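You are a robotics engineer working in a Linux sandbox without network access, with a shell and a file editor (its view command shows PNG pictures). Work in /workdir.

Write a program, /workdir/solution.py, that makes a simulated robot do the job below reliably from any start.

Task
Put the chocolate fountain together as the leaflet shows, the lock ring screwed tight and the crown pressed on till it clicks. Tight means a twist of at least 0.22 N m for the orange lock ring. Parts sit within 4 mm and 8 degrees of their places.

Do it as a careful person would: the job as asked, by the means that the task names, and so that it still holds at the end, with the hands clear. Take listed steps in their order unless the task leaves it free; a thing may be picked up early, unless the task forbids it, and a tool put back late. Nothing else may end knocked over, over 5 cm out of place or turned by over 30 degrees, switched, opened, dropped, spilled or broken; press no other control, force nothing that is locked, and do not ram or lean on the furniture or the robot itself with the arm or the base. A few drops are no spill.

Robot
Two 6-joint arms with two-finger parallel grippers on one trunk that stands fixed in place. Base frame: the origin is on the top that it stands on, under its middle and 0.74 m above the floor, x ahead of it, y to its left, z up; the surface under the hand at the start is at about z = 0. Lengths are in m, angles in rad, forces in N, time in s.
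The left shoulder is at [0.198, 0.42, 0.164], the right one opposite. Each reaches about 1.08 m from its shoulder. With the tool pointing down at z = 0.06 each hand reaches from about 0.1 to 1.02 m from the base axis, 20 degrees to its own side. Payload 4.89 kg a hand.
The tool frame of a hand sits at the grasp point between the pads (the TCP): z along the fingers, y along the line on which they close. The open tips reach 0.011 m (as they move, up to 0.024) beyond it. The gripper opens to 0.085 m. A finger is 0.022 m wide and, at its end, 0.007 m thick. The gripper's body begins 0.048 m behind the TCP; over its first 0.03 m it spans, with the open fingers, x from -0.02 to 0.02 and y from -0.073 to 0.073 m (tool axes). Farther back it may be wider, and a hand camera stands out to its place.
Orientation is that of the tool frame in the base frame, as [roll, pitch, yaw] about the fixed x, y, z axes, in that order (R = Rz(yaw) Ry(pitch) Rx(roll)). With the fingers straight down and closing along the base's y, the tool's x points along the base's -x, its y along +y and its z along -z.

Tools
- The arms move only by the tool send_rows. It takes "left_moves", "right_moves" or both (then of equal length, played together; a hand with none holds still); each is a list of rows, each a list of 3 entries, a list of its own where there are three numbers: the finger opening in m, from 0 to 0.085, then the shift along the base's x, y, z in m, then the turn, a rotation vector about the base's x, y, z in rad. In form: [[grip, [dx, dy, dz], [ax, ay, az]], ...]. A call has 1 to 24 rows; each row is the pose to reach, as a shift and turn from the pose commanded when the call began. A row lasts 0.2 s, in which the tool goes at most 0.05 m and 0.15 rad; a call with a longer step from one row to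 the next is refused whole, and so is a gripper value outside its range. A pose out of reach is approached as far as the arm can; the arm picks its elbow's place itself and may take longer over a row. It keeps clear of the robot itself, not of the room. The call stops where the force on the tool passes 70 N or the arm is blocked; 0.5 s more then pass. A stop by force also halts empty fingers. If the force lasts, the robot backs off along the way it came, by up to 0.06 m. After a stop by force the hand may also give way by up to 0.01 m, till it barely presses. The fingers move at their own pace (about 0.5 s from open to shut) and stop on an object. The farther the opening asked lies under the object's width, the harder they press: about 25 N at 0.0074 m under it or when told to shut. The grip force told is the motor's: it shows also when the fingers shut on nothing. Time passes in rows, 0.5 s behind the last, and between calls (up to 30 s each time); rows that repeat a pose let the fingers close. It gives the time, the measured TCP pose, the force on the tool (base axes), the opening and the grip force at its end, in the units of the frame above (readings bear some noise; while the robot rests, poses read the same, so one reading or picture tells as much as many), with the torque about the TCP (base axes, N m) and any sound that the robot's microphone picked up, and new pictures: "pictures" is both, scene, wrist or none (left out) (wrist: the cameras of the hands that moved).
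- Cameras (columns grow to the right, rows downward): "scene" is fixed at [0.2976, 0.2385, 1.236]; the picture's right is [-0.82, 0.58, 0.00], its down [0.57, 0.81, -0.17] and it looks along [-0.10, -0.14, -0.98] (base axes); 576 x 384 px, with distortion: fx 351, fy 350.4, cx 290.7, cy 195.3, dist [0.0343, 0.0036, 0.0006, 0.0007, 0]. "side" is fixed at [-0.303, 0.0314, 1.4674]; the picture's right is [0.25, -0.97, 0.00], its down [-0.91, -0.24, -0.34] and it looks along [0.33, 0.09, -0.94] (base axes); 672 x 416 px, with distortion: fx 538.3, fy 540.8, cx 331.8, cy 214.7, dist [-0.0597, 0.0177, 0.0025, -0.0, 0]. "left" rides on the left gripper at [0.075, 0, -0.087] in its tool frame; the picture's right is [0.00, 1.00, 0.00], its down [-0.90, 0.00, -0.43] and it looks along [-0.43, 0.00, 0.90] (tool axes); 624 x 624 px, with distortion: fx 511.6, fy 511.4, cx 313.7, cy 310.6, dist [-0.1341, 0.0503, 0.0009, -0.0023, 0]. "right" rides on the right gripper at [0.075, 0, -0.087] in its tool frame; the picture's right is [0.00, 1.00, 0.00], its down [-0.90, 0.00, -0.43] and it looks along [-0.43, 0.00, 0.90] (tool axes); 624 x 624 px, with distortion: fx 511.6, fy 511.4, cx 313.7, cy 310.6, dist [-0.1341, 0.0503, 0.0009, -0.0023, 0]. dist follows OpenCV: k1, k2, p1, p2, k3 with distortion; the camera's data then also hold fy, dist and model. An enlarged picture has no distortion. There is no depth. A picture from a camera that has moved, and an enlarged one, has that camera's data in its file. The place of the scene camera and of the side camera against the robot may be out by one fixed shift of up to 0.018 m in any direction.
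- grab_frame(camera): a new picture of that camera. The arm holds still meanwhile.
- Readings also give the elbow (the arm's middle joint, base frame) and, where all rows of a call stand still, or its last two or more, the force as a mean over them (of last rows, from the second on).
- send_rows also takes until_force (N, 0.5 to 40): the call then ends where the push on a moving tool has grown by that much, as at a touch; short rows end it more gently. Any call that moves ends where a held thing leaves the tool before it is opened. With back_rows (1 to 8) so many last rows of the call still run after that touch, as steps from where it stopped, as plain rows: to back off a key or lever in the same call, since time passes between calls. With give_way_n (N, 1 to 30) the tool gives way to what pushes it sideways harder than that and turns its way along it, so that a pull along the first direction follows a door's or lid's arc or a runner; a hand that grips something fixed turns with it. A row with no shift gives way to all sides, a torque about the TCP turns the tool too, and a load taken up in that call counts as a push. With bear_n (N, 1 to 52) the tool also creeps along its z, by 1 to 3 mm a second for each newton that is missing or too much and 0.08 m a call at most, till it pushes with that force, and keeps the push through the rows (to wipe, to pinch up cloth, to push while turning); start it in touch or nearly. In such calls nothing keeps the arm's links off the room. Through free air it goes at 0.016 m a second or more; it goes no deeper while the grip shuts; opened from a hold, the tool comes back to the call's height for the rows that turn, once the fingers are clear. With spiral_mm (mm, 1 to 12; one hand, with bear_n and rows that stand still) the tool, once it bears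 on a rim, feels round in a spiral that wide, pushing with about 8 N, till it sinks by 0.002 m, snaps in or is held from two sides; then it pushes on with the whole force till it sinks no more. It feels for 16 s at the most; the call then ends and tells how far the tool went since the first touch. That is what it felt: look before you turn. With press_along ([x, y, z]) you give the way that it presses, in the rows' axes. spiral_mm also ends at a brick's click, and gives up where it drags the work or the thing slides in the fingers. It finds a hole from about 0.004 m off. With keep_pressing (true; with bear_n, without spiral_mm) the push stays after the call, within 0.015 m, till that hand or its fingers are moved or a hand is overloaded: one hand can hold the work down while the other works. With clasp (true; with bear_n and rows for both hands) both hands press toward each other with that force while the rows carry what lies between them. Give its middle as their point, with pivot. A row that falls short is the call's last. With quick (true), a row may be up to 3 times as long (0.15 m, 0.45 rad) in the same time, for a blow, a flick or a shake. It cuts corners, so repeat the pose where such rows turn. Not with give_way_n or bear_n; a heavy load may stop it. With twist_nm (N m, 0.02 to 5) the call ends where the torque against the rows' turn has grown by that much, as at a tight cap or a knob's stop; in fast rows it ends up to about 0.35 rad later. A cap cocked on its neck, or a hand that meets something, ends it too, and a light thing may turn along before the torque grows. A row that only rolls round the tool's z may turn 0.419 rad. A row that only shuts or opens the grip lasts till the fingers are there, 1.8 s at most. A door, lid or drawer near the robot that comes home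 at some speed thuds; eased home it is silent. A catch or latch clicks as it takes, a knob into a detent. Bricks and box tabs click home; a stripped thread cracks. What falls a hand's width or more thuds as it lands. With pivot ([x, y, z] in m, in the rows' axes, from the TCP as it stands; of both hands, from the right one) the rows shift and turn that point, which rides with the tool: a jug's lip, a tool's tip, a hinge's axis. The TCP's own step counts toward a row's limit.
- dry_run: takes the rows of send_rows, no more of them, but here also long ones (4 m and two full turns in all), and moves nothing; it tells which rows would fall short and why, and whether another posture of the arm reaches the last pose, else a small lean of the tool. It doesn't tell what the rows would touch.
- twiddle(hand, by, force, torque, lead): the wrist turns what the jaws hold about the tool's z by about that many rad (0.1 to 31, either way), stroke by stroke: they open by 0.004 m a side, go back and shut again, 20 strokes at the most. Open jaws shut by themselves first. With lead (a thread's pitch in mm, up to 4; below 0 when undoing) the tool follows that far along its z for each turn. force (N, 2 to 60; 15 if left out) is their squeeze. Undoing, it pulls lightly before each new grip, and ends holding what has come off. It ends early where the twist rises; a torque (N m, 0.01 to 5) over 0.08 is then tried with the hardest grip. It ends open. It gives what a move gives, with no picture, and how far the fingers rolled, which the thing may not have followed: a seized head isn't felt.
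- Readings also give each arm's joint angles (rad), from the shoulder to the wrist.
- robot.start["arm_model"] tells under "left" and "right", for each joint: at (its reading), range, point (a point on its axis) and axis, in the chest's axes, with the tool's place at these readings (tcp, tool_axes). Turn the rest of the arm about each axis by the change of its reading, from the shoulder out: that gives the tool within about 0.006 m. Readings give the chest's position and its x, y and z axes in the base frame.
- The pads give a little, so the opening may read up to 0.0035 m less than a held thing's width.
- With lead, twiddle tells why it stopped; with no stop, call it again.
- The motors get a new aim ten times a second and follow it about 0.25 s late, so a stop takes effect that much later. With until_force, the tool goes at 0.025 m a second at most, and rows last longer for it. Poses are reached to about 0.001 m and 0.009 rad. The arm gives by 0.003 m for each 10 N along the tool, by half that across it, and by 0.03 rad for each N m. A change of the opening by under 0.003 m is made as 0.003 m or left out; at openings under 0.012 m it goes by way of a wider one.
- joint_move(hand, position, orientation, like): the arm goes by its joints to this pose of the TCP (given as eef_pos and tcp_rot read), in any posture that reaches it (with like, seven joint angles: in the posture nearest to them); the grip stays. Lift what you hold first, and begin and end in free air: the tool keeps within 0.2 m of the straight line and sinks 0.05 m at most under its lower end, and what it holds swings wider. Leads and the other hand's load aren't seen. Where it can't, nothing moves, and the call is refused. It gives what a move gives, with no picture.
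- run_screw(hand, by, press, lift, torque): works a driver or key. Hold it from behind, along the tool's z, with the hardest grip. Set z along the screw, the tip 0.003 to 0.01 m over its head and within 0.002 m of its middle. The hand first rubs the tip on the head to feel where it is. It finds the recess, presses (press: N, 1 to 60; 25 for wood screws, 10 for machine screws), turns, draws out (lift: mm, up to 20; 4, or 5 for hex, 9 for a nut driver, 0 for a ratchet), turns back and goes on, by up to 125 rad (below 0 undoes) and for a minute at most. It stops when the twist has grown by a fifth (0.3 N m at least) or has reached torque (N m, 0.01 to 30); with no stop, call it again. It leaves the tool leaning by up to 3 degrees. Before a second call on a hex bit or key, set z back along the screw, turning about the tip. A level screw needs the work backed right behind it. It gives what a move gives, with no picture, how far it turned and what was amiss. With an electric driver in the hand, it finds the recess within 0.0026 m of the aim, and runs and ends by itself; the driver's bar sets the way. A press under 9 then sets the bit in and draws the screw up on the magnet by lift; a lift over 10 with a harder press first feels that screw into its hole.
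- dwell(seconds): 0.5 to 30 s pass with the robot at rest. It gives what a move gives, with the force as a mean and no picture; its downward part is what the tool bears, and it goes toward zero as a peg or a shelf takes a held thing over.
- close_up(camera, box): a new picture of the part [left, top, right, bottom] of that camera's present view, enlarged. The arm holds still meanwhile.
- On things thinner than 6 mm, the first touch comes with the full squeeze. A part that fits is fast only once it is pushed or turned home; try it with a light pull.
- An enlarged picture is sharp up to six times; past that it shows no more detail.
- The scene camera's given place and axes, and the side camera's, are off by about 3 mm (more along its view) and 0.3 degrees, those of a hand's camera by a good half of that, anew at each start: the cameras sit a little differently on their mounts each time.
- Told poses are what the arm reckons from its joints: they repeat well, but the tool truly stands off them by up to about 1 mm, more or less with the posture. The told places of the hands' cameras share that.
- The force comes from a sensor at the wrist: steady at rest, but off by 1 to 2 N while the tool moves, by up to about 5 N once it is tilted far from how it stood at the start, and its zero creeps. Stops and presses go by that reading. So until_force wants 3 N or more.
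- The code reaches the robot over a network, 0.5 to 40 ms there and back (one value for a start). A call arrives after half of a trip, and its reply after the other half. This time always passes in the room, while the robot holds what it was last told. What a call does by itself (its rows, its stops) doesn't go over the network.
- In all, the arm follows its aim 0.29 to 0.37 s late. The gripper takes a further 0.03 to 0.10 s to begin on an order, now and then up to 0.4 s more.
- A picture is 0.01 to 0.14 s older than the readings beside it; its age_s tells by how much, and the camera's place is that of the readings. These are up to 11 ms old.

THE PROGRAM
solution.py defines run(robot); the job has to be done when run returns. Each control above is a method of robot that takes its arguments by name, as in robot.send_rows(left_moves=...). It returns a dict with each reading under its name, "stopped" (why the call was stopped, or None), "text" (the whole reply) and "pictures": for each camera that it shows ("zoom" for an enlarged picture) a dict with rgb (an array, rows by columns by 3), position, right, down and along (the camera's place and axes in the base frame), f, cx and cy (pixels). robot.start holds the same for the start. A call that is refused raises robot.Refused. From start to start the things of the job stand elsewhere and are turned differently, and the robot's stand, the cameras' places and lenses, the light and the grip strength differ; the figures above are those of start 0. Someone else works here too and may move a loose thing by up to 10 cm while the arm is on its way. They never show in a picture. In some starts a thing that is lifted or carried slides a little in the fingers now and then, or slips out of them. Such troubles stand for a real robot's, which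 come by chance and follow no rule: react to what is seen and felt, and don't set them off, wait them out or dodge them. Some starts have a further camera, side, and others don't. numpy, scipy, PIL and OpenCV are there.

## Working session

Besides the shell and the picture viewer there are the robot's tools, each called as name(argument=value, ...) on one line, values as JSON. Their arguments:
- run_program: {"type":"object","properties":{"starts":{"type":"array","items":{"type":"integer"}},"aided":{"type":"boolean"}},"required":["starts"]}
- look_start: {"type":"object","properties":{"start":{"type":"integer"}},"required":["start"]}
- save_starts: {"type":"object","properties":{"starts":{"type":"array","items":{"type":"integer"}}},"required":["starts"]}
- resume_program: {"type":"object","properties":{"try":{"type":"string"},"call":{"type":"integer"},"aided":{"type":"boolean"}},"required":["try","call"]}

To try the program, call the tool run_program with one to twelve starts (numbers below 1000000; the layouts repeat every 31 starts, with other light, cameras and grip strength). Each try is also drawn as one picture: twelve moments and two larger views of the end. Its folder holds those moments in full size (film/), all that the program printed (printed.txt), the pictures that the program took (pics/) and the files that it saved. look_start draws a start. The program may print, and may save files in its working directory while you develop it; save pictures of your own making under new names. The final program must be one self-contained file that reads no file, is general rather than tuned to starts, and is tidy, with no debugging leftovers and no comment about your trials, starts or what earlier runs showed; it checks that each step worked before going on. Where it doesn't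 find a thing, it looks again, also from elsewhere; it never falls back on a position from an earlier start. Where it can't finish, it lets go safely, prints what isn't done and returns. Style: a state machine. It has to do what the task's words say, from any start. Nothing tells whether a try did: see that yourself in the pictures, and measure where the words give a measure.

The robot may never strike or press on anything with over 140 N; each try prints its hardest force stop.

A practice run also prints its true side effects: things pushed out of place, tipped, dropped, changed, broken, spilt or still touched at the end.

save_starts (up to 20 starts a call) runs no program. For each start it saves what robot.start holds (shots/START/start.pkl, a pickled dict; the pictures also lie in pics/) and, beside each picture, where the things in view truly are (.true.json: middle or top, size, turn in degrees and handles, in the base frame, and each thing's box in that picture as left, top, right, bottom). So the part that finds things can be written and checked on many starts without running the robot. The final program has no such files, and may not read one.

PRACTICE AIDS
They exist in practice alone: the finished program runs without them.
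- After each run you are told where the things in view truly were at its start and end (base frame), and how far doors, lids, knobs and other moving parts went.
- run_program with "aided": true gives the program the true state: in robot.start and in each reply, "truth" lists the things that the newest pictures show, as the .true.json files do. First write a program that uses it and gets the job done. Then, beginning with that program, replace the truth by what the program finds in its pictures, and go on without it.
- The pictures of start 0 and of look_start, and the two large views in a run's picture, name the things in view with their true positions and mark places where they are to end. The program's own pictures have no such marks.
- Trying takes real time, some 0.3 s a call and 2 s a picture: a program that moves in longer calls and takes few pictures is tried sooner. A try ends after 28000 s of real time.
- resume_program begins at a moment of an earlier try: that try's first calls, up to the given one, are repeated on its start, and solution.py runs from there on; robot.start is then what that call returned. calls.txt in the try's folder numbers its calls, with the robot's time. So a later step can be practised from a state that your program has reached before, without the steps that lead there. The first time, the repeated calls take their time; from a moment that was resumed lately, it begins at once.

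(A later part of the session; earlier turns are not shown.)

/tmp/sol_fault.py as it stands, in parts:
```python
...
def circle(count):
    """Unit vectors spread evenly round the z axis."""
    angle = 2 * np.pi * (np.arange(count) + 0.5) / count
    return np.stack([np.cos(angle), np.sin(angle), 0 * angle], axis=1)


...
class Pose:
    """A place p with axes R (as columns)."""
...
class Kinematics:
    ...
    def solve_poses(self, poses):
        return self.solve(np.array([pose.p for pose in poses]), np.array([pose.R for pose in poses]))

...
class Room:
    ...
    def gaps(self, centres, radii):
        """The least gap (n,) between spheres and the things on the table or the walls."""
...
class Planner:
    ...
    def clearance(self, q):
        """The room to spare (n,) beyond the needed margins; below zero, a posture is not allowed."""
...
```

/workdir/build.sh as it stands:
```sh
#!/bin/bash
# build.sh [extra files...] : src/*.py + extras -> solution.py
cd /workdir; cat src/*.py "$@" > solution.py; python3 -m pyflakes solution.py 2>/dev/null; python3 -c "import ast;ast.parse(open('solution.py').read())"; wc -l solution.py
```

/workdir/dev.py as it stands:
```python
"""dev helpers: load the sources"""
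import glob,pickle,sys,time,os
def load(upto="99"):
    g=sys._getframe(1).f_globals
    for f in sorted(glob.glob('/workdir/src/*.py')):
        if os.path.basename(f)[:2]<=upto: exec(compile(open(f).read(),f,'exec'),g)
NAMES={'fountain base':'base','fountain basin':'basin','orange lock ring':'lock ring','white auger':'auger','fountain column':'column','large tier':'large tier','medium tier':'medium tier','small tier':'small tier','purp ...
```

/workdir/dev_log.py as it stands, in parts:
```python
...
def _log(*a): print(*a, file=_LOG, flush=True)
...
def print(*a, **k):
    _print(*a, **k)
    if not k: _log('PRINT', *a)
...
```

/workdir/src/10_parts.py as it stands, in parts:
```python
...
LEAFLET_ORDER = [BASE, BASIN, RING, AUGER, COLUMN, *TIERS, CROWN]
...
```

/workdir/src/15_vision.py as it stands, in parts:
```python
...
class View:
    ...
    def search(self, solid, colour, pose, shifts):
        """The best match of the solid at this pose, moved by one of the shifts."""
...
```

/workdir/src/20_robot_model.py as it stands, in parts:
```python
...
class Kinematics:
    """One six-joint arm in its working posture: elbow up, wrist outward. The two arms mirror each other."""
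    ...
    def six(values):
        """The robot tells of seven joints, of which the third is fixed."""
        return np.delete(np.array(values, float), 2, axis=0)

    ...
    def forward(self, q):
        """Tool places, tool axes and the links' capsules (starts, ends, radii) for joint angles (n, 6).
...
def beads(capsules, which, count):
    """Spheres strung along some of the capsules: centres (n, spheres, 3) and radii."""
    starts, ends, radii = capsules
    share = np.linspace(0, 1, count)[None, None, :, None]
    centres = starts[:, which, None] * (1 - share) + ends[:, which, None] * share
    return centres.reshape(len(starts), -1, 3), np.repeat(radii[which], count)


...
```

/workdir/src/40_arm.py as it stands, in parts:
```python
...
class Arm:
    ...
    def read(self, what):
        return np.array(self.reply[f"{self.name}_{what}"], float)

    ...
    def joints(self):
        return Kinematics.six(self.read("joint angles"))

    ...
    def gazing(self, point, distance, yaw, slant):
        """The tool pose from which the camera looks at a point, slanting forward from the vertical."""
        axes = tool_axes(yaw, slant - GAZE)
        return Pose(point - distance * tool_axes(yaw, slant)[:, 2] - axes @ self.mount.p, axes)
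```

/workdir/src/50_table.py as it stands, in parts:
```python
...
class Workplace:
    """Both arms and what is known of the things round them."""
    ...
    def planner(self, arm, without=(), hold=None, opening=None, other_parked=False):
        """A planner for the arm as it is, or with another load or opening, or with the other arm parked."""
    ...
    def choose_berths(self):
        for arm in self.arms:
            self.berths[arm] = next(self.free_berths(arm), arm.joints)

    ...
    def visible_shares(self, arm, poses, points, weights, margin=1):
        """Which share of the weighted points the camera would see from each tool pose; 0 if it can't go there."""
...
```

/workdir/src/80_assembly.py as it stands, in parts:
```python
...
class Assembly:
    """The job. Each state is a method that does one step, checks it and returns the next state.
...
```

View /workdir/m.png

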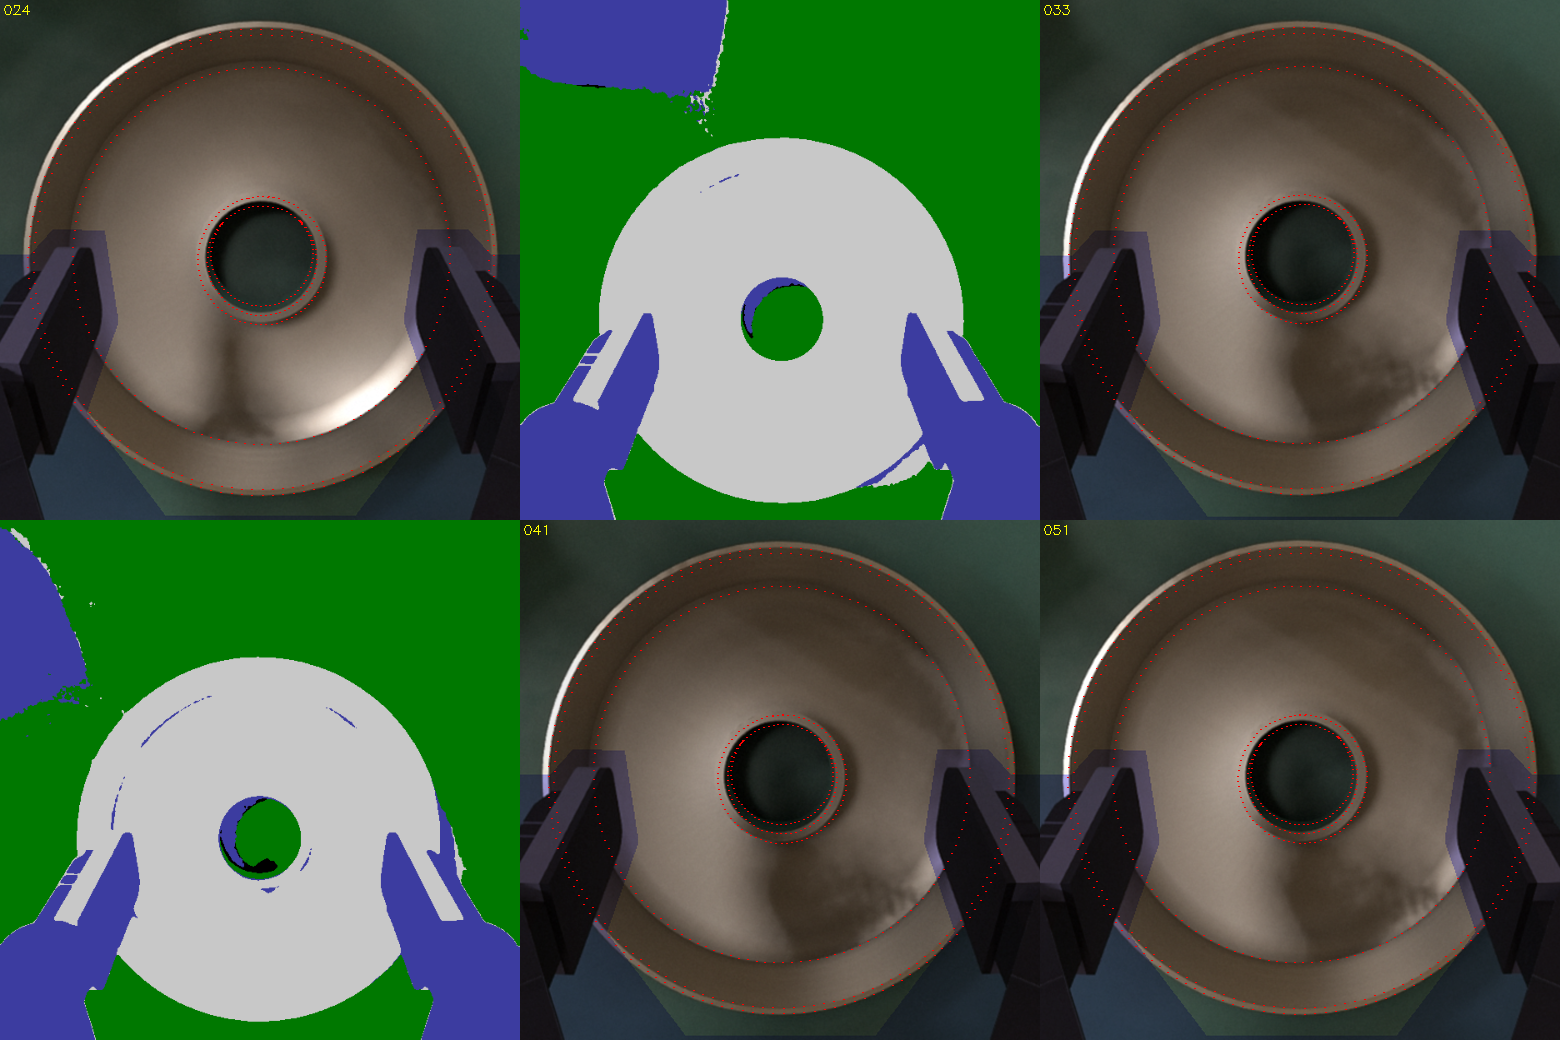

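```bash
cd /workdir; cat src/30_room.py; cat src/60_grips.py
```

```text
# --------------------------------------------------------------------------------------- the room and paths

LEAFLET_WIDTH, LEAFLET_DEPTH = 0.42, 0.193
LEAFLET_TOP = np.array([0.153, 0.0, 0.265])     # the upper edge of its leaning face, from the lower one
CLUTTER_HEIGHT = 0.16       # nothing loose on the table is taller


@dataclass
class Room:
    """What an arm has to keep clear of, apart from itself."""
    other_arm: tuple            # its capsules
    posts: np.ndarray           # upright cylinders on the table: x, y, radius, height
    leaflet: Pose               # the middle of its lower edge, x pointing away from the robot; or None
    bounds: np.ndarray          # the least and the greatest x and y

    def gaps(self, centres, radii):
        """The least gap (n,) between spheres and the things on the table or the walls."""
        gap = np.minimum(centres[..., :2] - self.bounds[0], self.bounds[1] - centres[..., :2]).min(axis=-1)
        if len(self.posts):
            beside = length(centres[..., None, :2] - self.posts[:, :2]) - self.posts[:, 2]
            above = centres[..., None, 2] - self.posts[:, 3]
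            outside = np.hypot(np.maximum(beside, 0), np.maximum(above, 0))
            gap = np.minimum(gap, (outside + np.minimum(np.maximum(beside, above), 0)).min(axis=-1))
        if self.leaflet is not None:
            x, y, z = np.moveaxis(self.leaflet.inward(centres), -1, 0)
            face = (z * LEAFLET_TOP[0] - x * LEAFLET_TOP[2]) / length(LEAFLET_TOP)
            sides = [face, -x, x - LEAFLET_DEPTH, z - LEAFLET_TOP[2], np.abs(y) - LEAFLET_WIDTH / 2]
            gap = np.minimum(gap, np.max(sides, axis=0) - 0.008)
        return (gap - radii).min(axis=1)

    def spare(self, spheres, mast, other_arm, things):
        """The room (n,) that spheres have beyond these margins."""
        return np.min([gaps_to_capsules(*spheres, MAST) - mast, gaps_to_capsules(*spheres, self.other_arm) - other_arm,
                       self.gaps(*spheres) - things], axis=0)


class Planner:
    """Tells how much room one arm has in given postures, and finds paths between them."""

    LINK_MARGIN = 0.033
    SHUN = 0.15                 # the joints keep this far from a shunned posture

    def __init__(self, kinematics, shunned, room, hand_room, opening, load=None):
        """The hand's room lacks those things that the hand is meant to work on."""
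        self.kinematics, self.shunned, self.room, self.hand_room = kinematics, shunned, room, hand_room
        self.hand = hand_spheres(opening)
        self.load = np.zeros((0, 4)) if load is None else load

    def clearance(self, q):
        """The room to spare (n,) beyond the needed margins; below zero, a posture is not allowed."""
        spare = np.full(len(q), -1.0)
        valid = np.flatnonzero(~np.isnan(q[:, 0]))
        for first in range(0, len(valid), 400):
            rows = valid[first:first + 400]
            spare[rows] = self._clearance(q[rows])
        return spare

    def _clearance(self, q):
        places, axes, own = self.kinematics.forward(q)
        hand, load = ((places[:, None] + np.einsum("nij,kj->nki", axes, spheres[:, :3]), spheres[:, 3])
                      for spheres in (self.hand, self.load))
        wrist = beads(own, [6, 7], 5)
        links = beads(own, [2, 3, 4, 5], 7)
        gaps = [gaps_to_capsules(*hand, own, [0, 3, 4]) - 0.03,
                gaps_to_capsules(*hand, own, [1]) - 0.045,
                gaps_to_capsules(*hand, own, [2]) - 0.022,
                gaps_to_capsules(*wrist, own, slice(0, 4)) - 0.045,
                (hand[0][..., 2] - hand[1])[:, hand[1] > 0.015].min(axis=1) - 0.008,
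                (wrist[0][..., 2] - wrist[1]).min(axis=1) - 0.045]
        gaps += [self.hand_room.spare(hand, mast=0.008, other_arm=0.048, things=0.005),
                 self.room.spare(wrist, mast=0.035, other_arm=0.052, things=0.03),
                 self.room.spare(links, mast=0.045, other_arm=0.052, things=self.LINK_MARGIN)]
        gaps += [0.1 * (length(q - posture) - self.SHUN) for posture in self.shunned]
        if len(self.load):
            gaps += [gaps_to_capsules(*load, own, slice(0, 5)) - 0.02,
                     self.hand_room.spare(load, mast=0.0, other_arm=0.02, things=0.004)]
        return np.min(gaps, axis=0)

    def clearance_of(self, poses):
        return self.clearance(self.kinematics.solve_poses(poses))

    def barred(self, a, b):
        """Does something by the arm's foot keep its shoulder from swinging between the postures a and b?"""
        headings = np.arange(-np.pi, np.pi, 0.03)
        shoulders = beads(self.kinematics.forward(np.outer(headings, np.eye(6)[0]))[2], [2], 7)
        blocked = headings[self.room.gaps(*shoulders) < self.LINK_MARGIN - 0.001]
        low, high = np.minimum(a[..., 0], b[..., 0]) + 0.1, np.maximum(a[..., 0], b[..., 0]) - 0.1
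        return np.searchsorted(blocked, low) < np.searchsorted(blocked, high)

    def _upright_leg(self, q, height):
        """The postures on the way straight up from q to a height."""
        places, axes, _ = self.kinematics.forward(q[None])
        rise = height - places[0, 2]
        if rise < 0.005:
            return q[None]
        steps = np.linspace(0, rise, int(rise / 0.012) + 2)[1:, None]
        leg = self.kinematics.solve(places + steps * UP, np.repeat(axes, len(steps), axis=0))
        return np.unwrap(np.vstack([q, leg]), axis=0)

    @staticmethod
    def _swing(a, b):
        weight = np.array([1.0, 1.0, 1.0, 0.6, 0.6, 0.3])
        return np.linspace(a, b, int(np.max(np.abs(b - a) * weight) / 0.025) + 2)

    def _lowest(self, q):
        places, axes, _ = self.kinematics.forward(q)
        spheres = np.vstack([self.hand, self.load])
        return (places[:, None, 2] + axes[:, 2] @ spheres[:, :3].T - spheres[:, 3]).min(axis=1)

    def route(self, start, goal):
        """Postures (n, 6) that lead up from start, across and down to goal; or None."""
        if self.barred(start, goal):
            return None
        ends = np.array([start, goal])
        near_ends = np.minimum(self.clearance(ends) - 0.003, 0.0)
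        top = self.kinematics.forward(ends)[0][:, 2].max()
        legs = []
        for height in [top] + [h for h in (0.16, 0.22, 0.28, 0.34, 0.4, 0.46, 0.52) if h > top + 0.02]:
            up, down = self._upright_leg(start, height), self._upright_leg(goal, height)
            if self.clearance(up).min() >= near_ends[0] and self.clearance(down).min() >= near_ends[1]:
                legs.append((up, down))
        legs.append((start[None], goal[None]))
        for wanted in (0.02, 0.0):
            for up, down in legs:
                across = self._swing(up[-1], down[-1])
                if self._passable(across, wanted):
                    return np.vstack([up, across, down[::-1]])
        for via in self._detours(start, goal):
            for up, down in legs[::-2]:
                first, second = self._swing(up[-1], via), self._swing(via, down[-1])
                if self._passable(first, 0.0) and self._passable(second, 0.0):
                    return np.vstack([up, first, second, down[::-1]])
        return None

    def _passable(self, q, wanted):
        """Is there the wanted room all along? Close to its ends a swing may be as tight and low as they are."""
        places = self.kinematics.forward(q)[0]
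        gone = np.stack([length(places - places[end]) + 0.1 * np.abs(q - q[end]).max(axis=1) for end in (0, -1)])
        lowest = self._lowest(q)
        if np.any(lowest < np.minimum(CLUTTER_HEIGHT + 0.015, (lowest[[0, -1], None] - 0.03 + 0.5 * gone).min(axis=0))):
            return False
        spare = self.clearance(q)
        return np.all(spare >= np.minimum(wanted, (spare[[0, -1], None] - 0.004 + 0.1 * gone).min(axis=0)))

    def _detours(self, start, goal):
        """Free and high postures to pass through, those that lengthen the way least first."""
        spread = np.array([0.7, 0.4, 0.4, 0.5, 0.4, 0.8])
        q = (start + goal) / 2 + spread * np.random.default_rng(0).normal(size=(500, 6))
        q = self.kinematics.solve(*self.kinematics.forward(q)[:2])
        q = q[self.clearance(q) > 0.02]
        q = q[self._lowest(q) > CLUTTER_HEIGHT + 0.015]
        return q[np.argsort(length(q - start) + length(q - goal))][:40]


# ---------------------------------------------------------------------------------------------- choosing grips

HOVER = 0.085               # a part is measured from this far above its grip
GAPS = (0.012, 0.006)       # the open fingers leave this much room on each side of a part; less where it is tight
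ELBOW_ROOM = 0.17           # a part nearer to another than this may be in the hand's way
YAWS = np.arange(24) * np.pi / 12


@dataclass
class Grip:
    """A way to hold a part: the tool's pose in the part's own axes, free to be turned about the part's axis."""
    part: Part
    tool: Pose
    width: float
    cost: float = 0.0
    gap: float = GAPS[0]
    rest: Pose = ORIGIN         # how the part is put down

    @staticmethod
    def standing(part, tilt):
        """The pads' lower corner goes as low as it may. The part's axis crosses the tips' edge near that corner."""
        axes, side, tip = tool_axes(0.0, tilt), np.copysign(1.0, tilt), fingertip(part.grip_width)
        inset = min(PAD_HALF_WIDTH, 2.5 * MM / max(abs(np.sin(tilt)), 0.01))
        corner, crossing = (axes @ [side * (PAD_HALF_WIDTH - along), 0, tip] for along in (0, inset))
        grip = Grip(part, Pose(np.array([-crossing[0], 0, part.grip_low - corner[2]]), axes), part.grip_width)
        grip.cost = 2 * (tilt - (0.1 if part.solid.slender else -0.15)) ** 2 + 80 * grip.hold.shortfall()
        return grip

    @staticmethod
    def lying(part, tilt, middle):
        """The pads go down to just above the table, and touch the part round the height middle of its axis."""
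        width = 2 * part.solid.widest(middle - PAD_HALF_WIDTH, middle + PAD_HALF_WIDTH)
        axes, side = tool_axes(0.0, tilt), np.copysign(1.0, tilt)
        pad = (square(1, 0.05)[:, [0, 2, 1]] * [PAD_HALF_WIDTH, 0, 0.018] + (fingertip(width) - 0.018) * UP) @ axes.T
        depth = part.solid.lying(np.eye(3)[0]).outward(middle * UP)[2] - 2.5 * MM
        across = side * (depth - (side * pad[:, 0]).max())
        touching = pad[np.abs(pad[:, 0] + across) < MM]
        tool = Pose(np.array([across, 0, middle - touching[:, 2].mean()]), axes)
        return Grip(part, tool, width, cost=(abs(tilt) - 0.9) ** 2)

    @staticmethod
    def overturned(tilt):
        """The pads take an upside-down crown by its collar, to lay it on its side."""
        collar = Grip.standing(replace(CROWN, grip_width=0.0316, grip_low=0.0135), tilt)
        return Grip(CROWN, CROWN.solid.upside_down.relate(collar.tool), collar.width, (tilt + 0.9) ** 2).laying()

    @staticmethod
    def pinching(tier, side, lean):
        """The pads pinch the skirt of an upside-down tier. It is let go on its edge, leaning so as to fall upright."""
        skirt = np.insert(tier.solid.profiles[0][:9], 1, 0.0, axis=1)
        rim, width = skirt[0], 4 * MM
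        tips = np.array([np.interp(0.018, length(skirt - rim), values) for values in skirt.T])
        x, z, tilt = np.array([0.0, side, 0.0]), unit(tips - rim), turn([0.0, -lean, 0.0])
        tool = Pose(tips - fingertip(width) * z, np.column_stack([x, np.cross(z, x), z]))
        return Grip(tier, tool, width, cost=lean, rest=Pose(tilt @ rim * UP, tilt))

    def laying(self):
        """The same grip, for putting the part down on its side."""
        rests = [self.part.solid.lying(side * np.eye(3)[0]) for side in (-1, 1)]
        return replace(self, rest=min(rests, key=lambda rest: rest.carry(self.tool).axis[2]))

    @property
    def hold(self):
        return Hold(self.part, self.tool.inverse, self.rest)

    @property
    def opening(self):
        return min(self.width + 2 * self.gap, FULL_OPENING)

    @property
    def tolerance(self):
        """How far the opening of the shut fingers may be from the width."""
        return 0.0025 if self.hold.by_rim else min(0.004, 0.15 * self.width)

    def short_of(self, tool, gap):
        """A pose on the open fingers' way to the tool's pose: from above, or along the wall that they will pinch."""
        return tool.shifted(gap * (-tool.axis if self.hold.by_rim else UP))

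    def tool_poses(self, place):
        """The tool poses of this grip on the part at a place. On a lying one the fingers close level, from above."""
        if self.hold.by_rim or not place.lies:
            return [Pose(place.p, turn(yaw * place.axis) @ place.R).carry(self.tool) for yaw in YAWS]
        across = unit(np.cross(UP, place.axis))
        poses = [Pose(place.p, np.column_stack([np.cross(y, place.axis), y, place.axis])).carry(self.tool)
                 for y in (across, -across)]
        return [pose for pose in poses if pose.axis[2] < 0]


def grips_for(part, place):
    """The grips that lead on from a place: an overturned part is set on its side, all else is held upright."""
    if place.stands:
        return [Grip.standing(part, tilt) for tilt in np.radians([-42, -37, -28, -18, -9, 0, 9, 20, 30, 38])]
    if part in TIERS and place.lean > 2.0:
        return [Grip.pinching(part, side, lean) for side in (-1, 1) for lean in np.radians([54, 59, 64])]
    if not place.lies:
        return [Grip.overturned(tilt) for tilt in np.radians([-60, -55, 42, 47])]
    if not part.solid.slender:
        return [Grip.standing(part, tilt) for tilt in np.radians([-52, -45, 38, 45])]
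    return [Grip.lying(part, tilt, middle) for tilt in np.radians([-80, -70, -60, -52, 38, 45, 52, 60])
            for middle in ([0.073] if part is COLUMN else [0.145, 0.105])]


def grips_to_shift(part):
    """The grips with which a lying part is laid down elsewhere."""
    middles = part.solid.height * np.array([0.25, 0.5, 0.7] if part.solid.slender else [0.7])
    return [Grip.lying(part, tilt, middle).laying()
            for tilt in np.radians([-110, -90, -70, 70, 90, 110]) for middle in middles]


def straight_up(height):
    return np.outer([0, 0.5, 1], height * UP)


def shedding(tool, share=1.0):
    """The tool turned downward and drawn back, so that a tier that leans on its lower finger slides off."""
    ahead = share * unit(flat(tool.axis))
    return Pose(tool.p - 0.06 * ahead, turn(0.8 * np.cross(UP, ahead)) @ tool.R)


@dataclass
class Plan:
    """Which arm takes a part with which grip, and where it takes it."""
    arm: Arm
    grip: Grip
    tool: Pose                  # the tool's pose when it takes the part
    put: Pose                   # and when it puts it down
    spot: np.ndarray = None     # a place on the table, if the part can't go to the fountain in one move


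class Chooser:
    """Finds the plan that brings a part to the fountain with the most room to spare."""

    def __init__(self, shop, part):
        self.shop, self.part = shop, part

    @staticmethod
    def cramp(planner, poses, shifts):
        """For each tool pose a cost for the lack of room at these shifts from it; infinite if it won't do."""
        spare = np.min([planner.clearance_of([pose.shifted(shift) for pose in poses]) for shift in shifts], axis=0)
        return np.where(spare > 0, np.clip(1 - spare / 0.025, 0, 1) ** 2, np.inf)

    def clutter(self, opening, poses, place):
        """A cost for bringing the hand low over things that are none of the fountain's parts."""
        hand = hand_spheres(opening)
        centres = np.array([pose.outward(hand[:, :3]) for pose in poses])
        strange = ~self.shop.table.at(self.shop.table.bare, centres)
        for part, pose in {**self.shop.places, self.part: place}.items():
            foot, top = flat(pose.p), flat(pose.outward(part.solid.height * UP))
            strange &= segment_distance(centres * [1, 1, 0], foot[None], top[None])[..., 0] > part.solid.radius + 0.015
        return (strange * np.clip(0.11 - centres[..., 2] + hand[:, 3], 0, None)).sum(axis=1) * 8

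    def lift(self, place):
        """The shifts that lift the part: out of a hole, off the fountain, or from under the basin or the mast."""
        part, fountain = self.part, self.shop.places[BASE].p
        height = max(HOVER, part.mouth + 0.02 - place.p[2]) if self.shop.on_fountain(place) else HOVER
        first = 0.035 * (place.axis if place.stands else UP)
        if place.p[2] < 0.04 and not (place.stands and part.solid.slender):
            spine = place.outward(np.linspace(0, part.solid.height, 12)[:, None] * UP)
            outward = min((flat(point - fountain) for point in spine), key=length)
            first = first + unit(outward) * max(BASIN.solid.radius + part.solid.radius + 0.012 - length(outward), 0.0)
        away = flat(place.p) - [min(place.p[0], 0.05), 0, 0]
        aside = flat(first) + unit(away) * max(part.solid.radius + 0.055 - length(away), 0.0)
        return [first, 0.04 * UP + aside, height * UP + aside]

    def take_costs(self, arm, grip, place):
        """Tool poses that take the part from a place, and their costs."""
        poses = grip.tool_poses(place)
        handled = [self.part, BASE] if self.shop.on_fountain(place) else [self.part]
        empty, loaded = (self.shop.planner(arm, handled, hold, opening, other_parked=True)
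                         for hold, opening in ((None, grip.opening), (grip.hold, grip.width)))
        cramp = np.maximum(self.cramp(empty, poses, straight_up(HOVER)),
                           self.cramp(loaded, poses, self.lift(place)[1:]))
        if grip.hold.by_rim:
            cramp += self.cramp(empty, [grip.short_of(pose, 0.06) for pose in poses], straight_up(HOVER))
        return poses, cramp + self.clutter(grip.opening, poses, place)

    def put_costs(self, arm, hold, spot=None):
        """Tool poses that put the part on the fountain, or on a spot of the table, and their costs."""
        part = self.part
        foot = spot if spot is not None else self.shop.places[BASE].p + (part.seat + hold.shortfall()) * UP
        poses = [hold.tool_for(foot, yaw) for yaw in YAWS]
        rise = max(part.mouth + 0.02 - foot[2], HOVER) if spot is None else HOVER
        shop, handled = (self.shop.foreseen(part, done=True), [BASE]) if spot is None else (self.shop, [part])
        planner = shop.planner(arm, handled, hold, part.grip_width + 2 * GAPS[0], other_parked=True)
        costs = self.cramp(planner, poses, straight_up(rise))
        for share in (0.15, 0.5, 1.0) if hold.by_rim else ():       # then the hand lies low along the table
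            shed = [shedding(pose, share) for pose in poses]
            costs = np.maximum(costs, self.cramp(planner, shed, [0 * UP, share * rise * UP]))
            costs[self.clutter(2 * GAPS[0], shed, Pose(spot)) > 0.02] = np.inf
        return poses, costs

    def takings(self, place, grips=None):
        """(arm, grip, tool poses, costs) for each grip with which an arm can take the part from a place."""
        takings = []
        for arm in self.shop.arms:
            for wide in grips or grips_for(self.part, place):
                for grip in (wide, replace(wide, gap=GAPS[1], cost=wide.cost + 0.5)):
                    poses, costs = self.take_costs(arm, grip, place)
                    if np.isfinite(costs).any():
                        takings.append((arm, grip, poses, costs))
                        break
        return takings

    def options(self, takings, spot, from_here):
        """Plans for all ways on to the fountain or to a spot, the best first."""
        options = []
        for arm, grip, takes, take_costs in takings:
            puts, put_costs = self.put_costs(arm, grip.hold, spot)
            before, after = (np.nan_to_num(arm.kinematics.solve_poses(poses)) for poses in (takes, puts))
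            costs = take_costs[:, None] + put_costs + 0.06 * np.abs(before[:, None] - after).sum(axis=2)
            costs += 0.03 * np.abs(before - arm.joints).sum(axis=1)[:, None] + grip.cost + 0.2 * (not arm.calibrated)
            barred = self.shop.planner(arm, [self.part]).barred
            costs[barred(before[:, None], after) | from_here & barred(arm.joints, after)] = np.inf
            if spot is None:
                traps = self.shop.foreseen(self.part, done=True).planner(arm).barred(after, self.shop.berths[arm])
                costs[:, traps] = np.inf
            options += [(row.min(), Plan(arm, grip, take, puts[row.argmin()], spot))
                        for take, row in zip(takes, costs) if row.min() < np.inf]
        return [plan for _, plan in sorted(options, key=lambda option: option[0])]

    def plans(self, takings, spot=None, from_here=True):
        """Good plans for which the arm has a way from the part to the goal, and from where it is to the part."""
        options = self.options(takings, spot, from_here)
        for plan in options[:4] + options[4::max(len(options) // 8, 1)]:
            arm, grip = plan.arm, plan.grip
            rise = HOVER if spot is not None else self.part.mouth + 0.02 - plan.put.carry(grip.hold.pose).p[2]
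            lift = self.lift(plan.tool.carry(grip.hold.pose))[-1]
            over_part, lifted, over_goal = arm.kinematics.solve_poses(
                [plan.tool.raised(HOVER), plan.tool.shifted(lift), plan.put.raised(rise)])
            there = self.shop.planner(arm, opening=grip.opening, other_parked=True)
            onward = self.shop.planner(arm, [self.part], grip.hold, grip.width, other_parked=True)
            if onward.route(lifted, over_goal) is not None and (
                    not from_here or there.route(arm.joints, over_part) is not None):
                yield plan

    def free_spots(self, radius):
        """Bare places on the table with more than this radius of room, the most central first."""
        table = self.shop.table
        spots = table.points[::5, ::5][table.work_area[::5, ::5] > 0.5]
        spots = spots[table.at(table.bare, spots[:, None] + (radius + 0.015) * square(1, 0.4)).all(axis=1)]
        posts = self.shop.posts([self.part])
        room = (length(spots[:, None, :2] - posts[:, :2]) - posts[:, 2]).min(axis=1) - radius
        order = np.argsort(length(spots - [0.35, 0.05, 0]) - 2 * np.minimum(room, 0.08))
        return spots[order][room[order] > 0.025]

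    def ready(self, place):
        """Can the part go to the fountain from a place as it rests there? All but the auger have to stand."""
        return place.stands or self.part is AUGER

    def direct(self):
        """A plan that takes the part straight to the fountain, or None."""
        place = self.shop.places[self.part]
        for _ in self.shop.berthings() if self.ready(place) else ():
            for plan in self.plans(self.takings(place)):
                return plan
        return None

    def goes_on_from(self, place):
        """Can the part be brought to the fountain from a place, or at least be stood up if it lies there?"""
        return any(self.plans(self.takings(place), None if self.ready(place) else flat(place.p), from_here=False))

    def will_be_at_hand(self):
        """Will the part go straight to the fountain from where it is, once its turn has come?"""
        place, later = self.shop.places[self.part], Chooser(self.shop.foreseen(self.part), self.part)
        return self.ready(place) and any(later.goes_on_from(place) for _ in self.shop.berthings())

    def to_spot(self, grips, spots):
        """A plan that takes the part with one of the grips to a spot from where it can go on at its turn, or None."""
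        later = Chooser(self.shop.foreseen(self.part), self.part)
        for _ in self.shop.berthings():
            takings = self.takings(self.shop.places[self.part], grips)
            for spot in spots[:20] if takings else ():
                for plan in islice(self.plans(takings, spot), 1):
                    hold = plan.grip.hold
                    if later.goes_on_from(Pose(spot) if hold.by_rim else plan.put.carry(hold.pose)):
                        return plan
        return None

    def by_way_of_spot(self):
        """A plan that stands the part on a better spot, or else shifts it there as it lies; or None."""
        part, place = self.part, self.shop.places[self.part]
        grips = grips_for(part, place)
        sprawl = part.solid.radius + 0.03 * grips[0].hold.by_rim        # a tier slides as it topples
        plan = None if part is AUGER else self.to_spot(grips, self.free_spots(sprawl))
        if plan is None and place.lies and part not in DISHES:
            plan = self.to_spot(grips_to_shift(part), self.free_spots(max(part.solid.radius, part.solid.height / 2)))
        return plan

    def making_room(self):
        """A plan that takes one of the part's neighbours farther away, the nearest if it can; or None."""
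        places = self.shop.places
        middle = flat(self.part.solid.middle(places[self.part]))
        gaps = {part: length(flat(pose.p) - middle) - part.solid.radius for part, pose in places.items()}
        for part in sorted(gaps, key=gaps.get):
            if part not in (BASE, AUGER, self.part) and gaps[part] < ELBOW_ROOM:
                chooser = Chooser(self.shop, part)
                spots = chooser.free_spots(part.solid.radius)
                far = length(spots - middle) - part.solid.radius > ELBOW_ROOM + 0.02
                plan = chooser.to_spot(grips_for(part, places[part]), spots[far])
                if plan:
                    return plan
        return None


def next_plan(shop):
    """The plan for the part whose turn it is. Before the fountain grows, parts that it would cut off are moved."""
    for part in LEAFLET_ORDER[2:] if shop.fitted == [BASE] else ():
        chooser = Chooser(shop, part)
        if part in shop.places and not chooser.will_be_at_hand():
            plan = chooser.by_way_of_spot()
            if plan:
                return plan
    chooser = Chooser(shop, LEAFLET_ORDER[len(shop.fitted)])
    plan = chooser.direct() or chooser.by_way_of_spot() or chooser.making_room()
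    if plan is None:
        del shop.places[chooser.part]
        shop.bumps.clear()
        for arm in shop.arms:
            arm.shunned.clear()
        raise Setback("no arm can bring it to the fountain from where it was seen")
    return plan
```

```bash
cd /workdir; cat > /tmp/f.py <<'EOF'

def views_all_round(shop, arm, middle, least_distance, _f=views_all_round):
    poses = [arm.gazing(middle, least_distance + more, yaw, slant)
             for yaw in YAWS for more, slant in ((0.0, 0.35), (0.09, 0.2), (0.04, 0.65))]
    sh = shop.visible_shares(arm, poses, middle + 0.04 * circle(8), np.ones(8))
    J = arm.kinematics.solve_poses(poses)
    _log('   VAR', arm.name, middle, 'usable', (sh > .7).sum(), 'of', len(poses), 'clear', np.sort(np.nan_to_num(shop.planner(arm).clearance(J), nan=-1))[-5:], 'now', arm.joints, shop.planner(arm).clearance(arm.joints[None]))
    _pickle.dump(dict(places={p.name: (q.p, q.R) for p, q in shop.places.items()}, leaflet=(shop.leaflet.p, shop.leaflet.R), bounds=shop.bounds, replies=[{k: v for k, v in a.reply.items() if k != 'pictures'} for a in shop.arms], start=shop.robot.start), open('state.pkl', 'wb'))
    yield from _f(shop, arm, middle, least_distance)
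Assembly.SETBACKS = 0
EOF
./build.sh dev_log.py /tmp/f.py
```

```text
2485 solution.py
```

run_program(starts=[3113], aided=true)

```text
start 3113: the program ran to its end; ended at 120 s after 24 calls; force stops 0; side effects: none; picture: runs/058_start3113/film.png
truly, at the start (base frame, m): fountain base middle [0.3, 0.128, 0.046], turned 105.0 degrees; fountain basin middle [0.264, 0.531, 0.016], turned -9.0 degrees; white auger middle [0.54, 0.023, 0.082], turned -53.0 degrees; fountain column middle [0.279, 0.306, 0.071], turned -85.0 degrees; large tier middle [0.229, -0.103, 0.018], turned 96.0 degrees; medium tier middle [0.494, -0.271, 0.017], turned -127.0 degrees; small tier middle [0.144, -0.264, 0.015], turned 99.0 degrees; orange lock ring middle [0.122, 0.259, 0.007], turned 116.0 degrees; purple crown middle [0.474, 0.203, 0.012], turned 154.0 degrees; milk pan middle [0.68, -0.41, 0.049], turned -90.0 degrees; leaflet middle [0.698, 0.025, 0.133], turned -90.0 degrees
truly, at the end (base frame, m): fountain base middle [0.3, 0.128, 0.046], turned 105.0 degrees; fountain basin middle [0.264, 0.531, 0.016], turned -9.0 degrees; white auger middle [0.54, 0.023, 0.082], turned -53.0 degrees; fountain column middle [0.279, 0.306, 0.071], turned -85.0 degrees; large tier middle [0.229, -0.103, 0.018], turned 96.0 degrees; medium tier middle [0.494, -0.271, 0.017], turned -127.0 degrees; small tier middle [0.144, -0.264, 0.015], turned 99.0 degrees; orange lock ring middle [0.122, 0.259, 0.007], turned 116.0 degrees; purple crown middle [0.474, 0.203, 0.012], turned 154.0 degrees
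basin: it is not where it was
Not done: basin, lock ring, auger, column, large tier, medium tier, small tier, crown
```

```bash
cd /workdir; cp snap/cand_055.py solution.py; grep -v '^  [0-9]' runs/058_start3113/log.txt | cut -c1-330; grep -c calibrated runs/0[45]*/log.txt | head -0; grep -h calibrated runs/0[2-5]*/log.txt | awk '{print $2,$3,$4,$5,$6}' | grep -c '0\. 0\. 0\.'
```

```text
== survey basin t=0 call=0 cpu=1 
   fit#0 locate_resting auger e=0.78 c=1.00 d=0.41 p=[540.9  24.    6. ] moved=[-10.   -5.5  -0.3] lean=0.0 true_err [ 0.9  1.  -0.8] tilt 0
   fit#1 locate_resting column e=0.87 c=0.67 d=0.27 p=[278.9 306.9  -0. ] moved=[-0.4  2.2 -0. ] lean=0.0 true_err [-0.1  0.9 -0. ] tilt 0
   places {'lock ring': [122, 259, 0], 'small tier': [144, -264, 0], 'medium tier': [493, -272, 0], 'basin': [264, 531, 0], 'large tier': [229, -102, 0], 'base': [300, 128, 0], 'crown': [475, 202, 0], 'auger': [541, 24, 6], 'column': [279, 307, 0]} leaflet (array([0.6 , 0.01, 0.  ]), array([ 1.  , -0.03])) bounds [[-1.0, -0.72],
== choose basin t=64.9 call=14 cpu=34 
   VAR left [0.29998315 0.12756116 0.06994844] usable 69 of 72 clear [0.06521423 0.06592784 0.06784866 0.06828022 0.06908274] now [-0.963 -0.442  1.574  0.916  1.609 -0.173] [-0.012817]
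   calibrated left [0. 0. 0.] [0. 0. 0.] [ 74.6  -0.2 -88.8] base [300.  127.6   0. ]
== approach basin t=102.3 call=16 cpu=95 left tilt -37 gap 0.012 at [0.272 0.533 0.032] spot [0.45 0.4  0.  ]
   fit#2 locate_resting basin e=0.40 c=1.00 d=0.23 p=[265.2 530.8   0.4] moved=[ 0.7 -0.6  0.3] lean=0.0 true_err [ 1.2 -0.2 -0.1] tilt 0
== reach basin t=107.2 call=18 cpu=96 
   fit#3 locate_resting basin e=0.37 c=0.10 d=0.12 p=[265.9 531.1   0.2] moved=[ 0.8  0.4 -0.1] lean=0.0 true_err [ 1.9  0.1 -0.2] tilt 0
PRINT basin: it is not where it was
== give_up basin t=112.5 call=21 cpu=96 
== recover basin t=112.5 call=21 cpu=96 
PRINT Not done: basin, lock ring, auger, column, large tier, medium tier, small tier, crown
== end t=119.8 calls=24 cpu=96
1
```

```bash
cd /workdir; cat > t_cal.py <<'EOF'
import glob,re,collections,numpy as np
cnt=collections.Counter();low=[];marg=collections.defaultdict(list)
for f in sorted(glob.glob('runs/0[3-5]*/log.txt')):
    n=0;state=''
    L=open(f).read().split('\n')
    for i,l in enumerate(L):
        if l.startswith('=='): n=0;state=l.split()[1]
        if 'match_fountain' in l and state in('choose','tighten','press','loosen'): n+=1
        if 'calibrated' in l:
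            cnt[n]+=1
            if n<4: low.append((f,n,l[:90]))
        m=re.match(r'\s+fit#\d+ locate_resting (.*?) e=([\d.]+) c=([-\d.]+)',l)
        if m and state in('approach','reach'):
            e,c=float(m[2]),float(m[3]);t=re.search(r'true_err \[(.*?)\]',l)
            mv=np.array(re.search(r'moved=\[(.*?)\]',l)[1].split(),float)
            marg[m[1],state].append((max(e+.5*c-.85,e-.6),e,c,f[5:-8],t[1] if t else '',np.linalg.norm(mv).round(1)))
print(cnt);[print(x) for x in low]
for k,v in sorted(marg.items()):
    v.sort();ok=[x for x in v if x[0]>0]
    print(k,len(v),'rejected',len(v)-len(ok),'lowest accepted',[(round(x[0],2),x[1],x[2]) for x in ok[:4]])
    for x in v:
        if -0.25<x[0]<=0: print('     near miss',x[1:])
EOF
python3 t_cal.py; for f in runs/0[2-5]*/log.txt; do s=${f#*start}; s=${s%/*}; if [ $((s%31)) = 13 ]; then echo $f; grep '== approach' $f | head -3 | cut -c1-140; fi; done
```

```text
Counter({4: 135, 0: 1})
('runs/058_start3113/log.txt', 0, '   calibrated left [0. 0. 0.] [0. 0. 0.] [ 74.6  -0.2 -88.8] base [300.  127.6   0. ]')
('auger', 'approach') 100 rejected 0 lowest accepted [(0.12, 0.71, 0.52), (0.14, 0.74, 0.48), (0.16, 0.64, 0.74), (0.16, 0.71, 0.6)]
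('auger', 'reach') 83 rejected 1 lowest accepted [(0.03, 0.63, 0.19), (0.04, 0.57, 0.63), (0.07, 0.62, 0.6), (0.07, 0.67, 0.43)]
     near miss (0.56, 0.53, '054_start24', ' 1.4  0.  -0.7', np.float64(1.7))
('basin', 'approach') 108 rejected 5 lowest accepted [(0.05, 0.4, 1.0), (0.34, 0.91, 0.55), (0.37, 0.83, 0.78), (0.38, 0.92, 0.62)]
('basin', 'reach') 98 rejected 3 lowest accepted [(0.27, 0.87, 0.22), (0.29, 0.89, 0.37), (0.29, 0.89, 0.44), (0.29, 0.89, 0.46)]
     near miss (0.37, 0.1, '058_start3113', ' 1.9  0.1 -0.2', np.float64(0.9))
('column', 'approach') 92 rejected 0 lowest accepted [(0.18, 0.78, 0.48), (0.19, 0.78, 0.52), (0.19, 0.77, 0.55), (0.2, 0.8, 0.3)]
('column', 'reach') 92 rejected 0 lowest accepted [(0.15, 0.75, 0.26), (0.15, 0.75, 0.5), (0.16, 0.76, 0.42), (0.16, 0.76, 0.43)]
('crown', 'approach') 66 rejected 1 lowest accepted [(0.06, 0.59, 0.63), (0.3, 0.78, 0.73), (0.31, 0.8, 0.71), (0.32, 0.69, 0.95)]
('crown', 'reach') 65 rejected 1 lowest accepted [(0.32, 0.82, 0.7), (0.34, 0.82, 0.73), (0.38, 0.9, 0.65), (0.39, 0.84, 0.8)]
('large tier', 'approach') 117 rejected 2 lowest accepted [(0.08, 0.58, 0.7), (0.11, 0.66, 0.59), (0.18, 0.69, 0.69), (0.2, 0.65, 0.8)]
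('large tier', 'reach') 115 rejected 5 lowest accepted [(0.14, 0.63, 0.71), (0.14, 0.62, 0.74), (0.15, 0.57, 0.86), (0.15, 0.59, 0.82)]
('lock ring', 'approach') 91 rejected 0 lowest accepted [(0.42, 0.77, 1.0), (0.43, 0.78, 1.0), (0.44, 0.79, 1.0), (0.44, 0.79, 1.0)]
('lock ring', 'reach') 91 rejected 5 lowest accepted [(0.39, 0.74, 1.0), (0.4, 0.78, 0.93), (0.4, 0.81, 0.88), (0.4, 0.9, 0.71)]
('medium tier', 'approach') 98 rejected 0 lowest accepted [(0.18, 0.6, 0.87), (0.2, 0.68, 0.74), (0.21, 0.64, 0.85), (0.25, 0.67, 0.86)]
('medium tier', 'reach') 98 rejected 4 lowest accepted [(0.17, 0.57, 0.91), (0.17, 0.57, 0.91), (0.17, 0.57, 0.91), (0.18, 0.58, 0.91)]
('small tier', 'approach') 102 rejected 3 lowest accepted [(0.03, 0.61, 0.54), (0.15, 0.59, 0.81), (0.21, 0.65, 0.82), (0.21, 0.61, 0.91)]
     near miss (0.41, 0.62, '052_start10', ' 2.2 -2.3 -8. ', np.float64(1.5))
('small tier', 'reach') 99 rejected 4 lowest accepted [(0.15, 0.65, 0.71), (0.2, 0.63, 0.84), (0.21, 0.66, 0.8), (0.21, 0.71, 0.7)]
     near miss (0.57, 0.5, '054_start7', ' 0.1  1.5 -1. ', np.float64(0.6))
runs/026_start13/log.txt
== approach basin t=115.9 call=24 cpu=51 left tilt -28 gap 0.012 at [0.268 0.528 0.032] spot None
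== approach lock ring t=155.5 call=42 cpu=55 left tilt -28 gap 0.012 at [0.125 0.257 0.025] spot None
== approach auger t=316.7 call=83 cpu=72 left tilt 9 gap 0.012 at [0.538 0.025 0.165] spot None
runs/028_start385/log.txt
== approach basin t=134.2 call=29 cpu=60 left tilt -28 gap 0.012 at [0.267 0.525 0.032] spot None
== approach lock ring t=173.3 call=47 cpu=64 left tilt -28 gap 0.012 at [0.124 0.253 0.025] spot None
== approach auger t=283.9 call=73 cpu=68 left tilt 9 gap 0.012 at [0.537 0.026 0.165] spot None
runs/046_start13/log.txt
== approach basin t=118.9 call=27 cpu=49 left tilt -28 gap 0.012 at [0.269 0.528 0.032] spot None
== approach lock ring t=167.2 call=50 cpu=54 left tilt -28 gap 0.012 at [0.124 0.256 0.025] spot None
== approach auger t=288.5 call=83 cpu=59 left tilt 9 gap 0.012 at [0.536 0.021 0.165] spot None
runs/047_start13/log.txt
== approach basin t=110.6 call=27 cpu=41 left tilt -28 gap 0.012 at [0.269 0.528 0.032] spot None
== approach lock ring t=150.6 call=45 cpu=44 left tilt -28 gap 0.012 at [0.125 0.256 0.025] spot None
== approach auger t=272.5 call=77 cpu=48 left tilt 9 gap 0.012 at [0.536 0.022 0.165] spot None
runs/050_start13/log.txt
== approach basin t=111.2 call=27 cpu=42 left tilt -28 gap 0.012 at [0.269 0.528 0.032] spot None
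== approach lock ring t=150.9 call=45 cpu=45 left tilt -28 gap 0.012 at [0.124 0.255 0.025] spot None
== approach auger t=272.5 call=78 cpu=49 left tilt 9 gap 0.012 at [0.536 0.024 0.165] spot None
runs/051_start13/log.txt
== approach basin t=118.9 call=27 cpu=49 left tilt -28 gap 0.012 at [0.269 0.528 0.032] spot None
== approach lock ring t=159.2 call=45 cpu=53 left tilt -28 gap 0.012 at [0.124 0.256 0.025] spot None
== approach auger t=279.6 call=76 cpu=57 left tilt 9 gap 0.012 at [0.536 0.022 0.165] spot None
runs/053_start13/log.txt
== approach basin t=128.3 call=29 cpu=53 left tilt -28 gap 0.012 at [0.269 0.528 0.032] spot None
runs/054_start13/log.txt
== approach basin t=126.8 call=29 cpu=53 left tilt -28 gap 0.012 at [0.27  0.528 0.032] spot None
== approach basin t=174.4 call=51 cpu=68 left tilt -9 gap 0.012 at [ 0.182 -0.014  0.041] spot None
== approach lock ring t=221.2 call=68 cpu=72 left tilt -28 gap 0.012 at [0.124 0.255 0.025] spot None
runs/058_start3113/log.txt
== approach basin t=102.3 call=16 cpu=95 left tilt -37 gap 0.012 at [0.272 0.533 0.032] spot [0.45 0.4  0.  ]
```

```bash
cd /workdir; cat > t_bar.py <<'EOF'
from dev import *;load('80')
np.set_printoptions(suppress=True,precision=3,linewidth=200)
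S=pickle.load(open('runs/058_start3113/state.pkl','rb'))
class R: start=S['start']
shop=Workplace(R)
for a,r in zip(shop.arms,S['replies']): a.reply=r
P={p.name:p for p in LEAFLET_ORDER}
shop.places={P[k]:Pose(*v) for k,v in S['places'].items()};shop.leaflet=Pose(*S['leaflet']);shop.bounds=S['bounds']
arm=shop.arms[0];pl=shop.planner(arm)
h=np.radians(np.arange(-120,121,10))
sh=beads(arm.kinematics.forward(np.outer(h,np.eye(6)[0]))[2],[2],7)
print(dict(zip(np.degrees(h).round().astype(int).tolist(),(pl.room.gaps(*sh)*1000).round().astype(int).tolist())))
print('now',np.degrees(arm.joints),'start',np.degrees(Kinematics.six(np.array(S['start']['left_joint angles']))))
shop.choose_berths();print([np.degrees(b) for b in shop.berths.values()])
EOF
python3 t_bar.py; grep '^  [0-9]' runs/058_start3113/log.txt | cut -c1-150 | head -16; sed -n 1,140p src/20_robot_model.py | grep -n "def six" -A8
```

```text
{-120: 73, -110: 73, -100: 73, -90: 56, -80: 34, -70: 20, -60: 17, -50: 26, -40: 45, -30: 69, -20: 90, -10: 90, 0: 94, 10: 103, 20: 114, 30: 125, 40: 135, 50: 143, 60: 148, 70: 153, 80: 157, 90: 162, 100: 163, 110: 159, 120: 155}
now [-55.176 -25.325  90.184  52.483  92.189  -9.912] start [-7.678  3.782 85.027 88.694 89.897 -7.678]
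[array([-55.176, -25.325,  90.184,  52.483,  92.189,  -9.912]), array([-35.   ,  -8.594,  88.808,  80.214,  90.   ,   0.   ])]
  1 t=3.4  l13 [85,[-176.3,50.8,245.9]]  -> [416.5,406.9,600.6] [3.142,-0.002,-2.793] F[0.3,-0.2,0.3] M[0.07,0.06,-0.02] w0.0853 g0.0  
  2 t=6.3  r11 [85,[-77.8,-308.4,46.8]]  -> [482.7,-553.1,408.5] [3.142,-0.004,2.531] F[0.7,0.2,-0.4] M[-0.01,0.13,-0.01] w0.0853 g0.0  
  3 t=10.7  r15 [85,[-195.1,421.4,50.6]]  -> [287.9,-131.6,459.6] [-3.138,-0.213,-2.355] F[0.1,-0.2,0.2] M[0.05,0.03,0.0] w0.0853 g0.0  
  4 t=11.5  r1 [85,[0.0,0.0,0.0]] {'pictures': 'wrist'} -> [288.3,-131.8,459.5] [-3.142,-0.213,-2.356] F[0.1,0.1,-0.1] M[-0.01,0.04,0.0] w0.0853 g0.0 
  5 t=23.5  l10 [85,[-128.9,121.0,-143.5]]  -> [287.5,528.4,457.2] [-3.139,-0.221,-2.356] F[0.1,-0.1,0.1] M[0.03,0.02,0.01] w0.0853 g0.0  
  6 t=24.3  l1 [85,[0.0,0.0,0.0]] {'pictures': 'wrist'} -> [287.6,528.4,457.1] [-3.142,-0.218,-2.356] F[0.0,-0.1,0.2] M[0.04,0.02,0.01] w0.0853 g0.2  
  7 t=34.7  r15 [85,[150.0,-240.8,-0.4]]  -> [437.5,-372.4,458.6] [3.138,-0.227,2.358] F[0.9,0.2,-0.5] M[-0.01,0.18,0.01] w0.0853 g0.0  
  8 t=35.5  r1 [85,[0.0,0.0,0.0]] {'pictures': 'wrist'} -> [437.5,-372.2,458.6] [3.14,-0.225,2.36] F[0.9,0.3,-0.4] M[-0.04,0.18,0.01] w0.0853 g0.0  
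  9 t=48.3  r22 [85,[-188.0,425.2,-9.0]]  -> [250.2,53.2,449.8] [-3.141,0.133,-1.576] F[0.9,-0.1,-0.2] M[0.02,0.13,0.02] w0.0853 g0.1  
  10 t=49.1  r1 [85,[0.0,0.0,0.0]] {'pictures': 'wrist'} -> [250.1,53.3,449.7] [-3.141,0.131,-1.576] F[0.6,-0.4,0.0] M[0.05,0.08,0.0] w0.0853 g0.1  
  11 t=59.9  r12 [85,[269.8,-71.5,-146.4]]  -> [520.2,-18.1,303.6] [-3.14,0.232,-2.087] F[1.3,0.5,0.1] M[-0.06,0.18,0.03] w0.0853 g0.1  
  12 t=60.7  r1 [85,[0.0,0.0,0.0]] {'pictures': 'wrist'} -> [520.1,-18.1,303.6] [-3.14,0.232,-2.087] F[1.4,0.8,0.1] M[-0.11,0.19,0.03] w0.0853 g0.1  
  13 t=64.1  r11 [85,[-215.6,278.1,-10.1]]  -> [303.9,260.2,293.3] [-3.141,0.227,-1.054] F[1.1,-0.2,0.0] M[0.05,0.17,0.03] w0.0853 g0.0  
  14 t=64.9  r1 [85,[0.0,0.0,0.0]] {'pictures': 'wrist'} -> [304.2,260.0,293.4] [-3.141,0.229,-1.054] F[1.2,-0.6,0.0] M[0.09,0.19,0.03] w0.0853 g0.0  
  15 t=98.5  r15 [85,[263.4,-337.6,133.4]]  -> [567.4,-77.9,426.6] [3.081,0.121,-2.164] F[0.8,0.5,0.1] M[-0.07,0.13,0.01] w0.0853 g0.1  
  16 t=102.3  r15 [85,[-84.2,-474.8,-17.9]]  -> [483.1,-552.7,408.2] [3.141,0.0,2.532] F[0.9,0.0,-0.6] M[0.0,0.14,0.0] w0.0853 g0.0  
60:    def six(values):
61-        """The robot tells of seven joints, of which the third is fixed."""
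62-        return np.delete(np.array(values, float), 2, axis=0)
63-
64-    def _heading(self, q1):
65-        ahead = np.stack([np.cos(q1), self.mirror * np.sin(q1), 0 * q1], axis=-1)
66-        return ahead, self.mirror * np.cross(UP, ahead)
67-
68-    def solve(self, places, axes):
```

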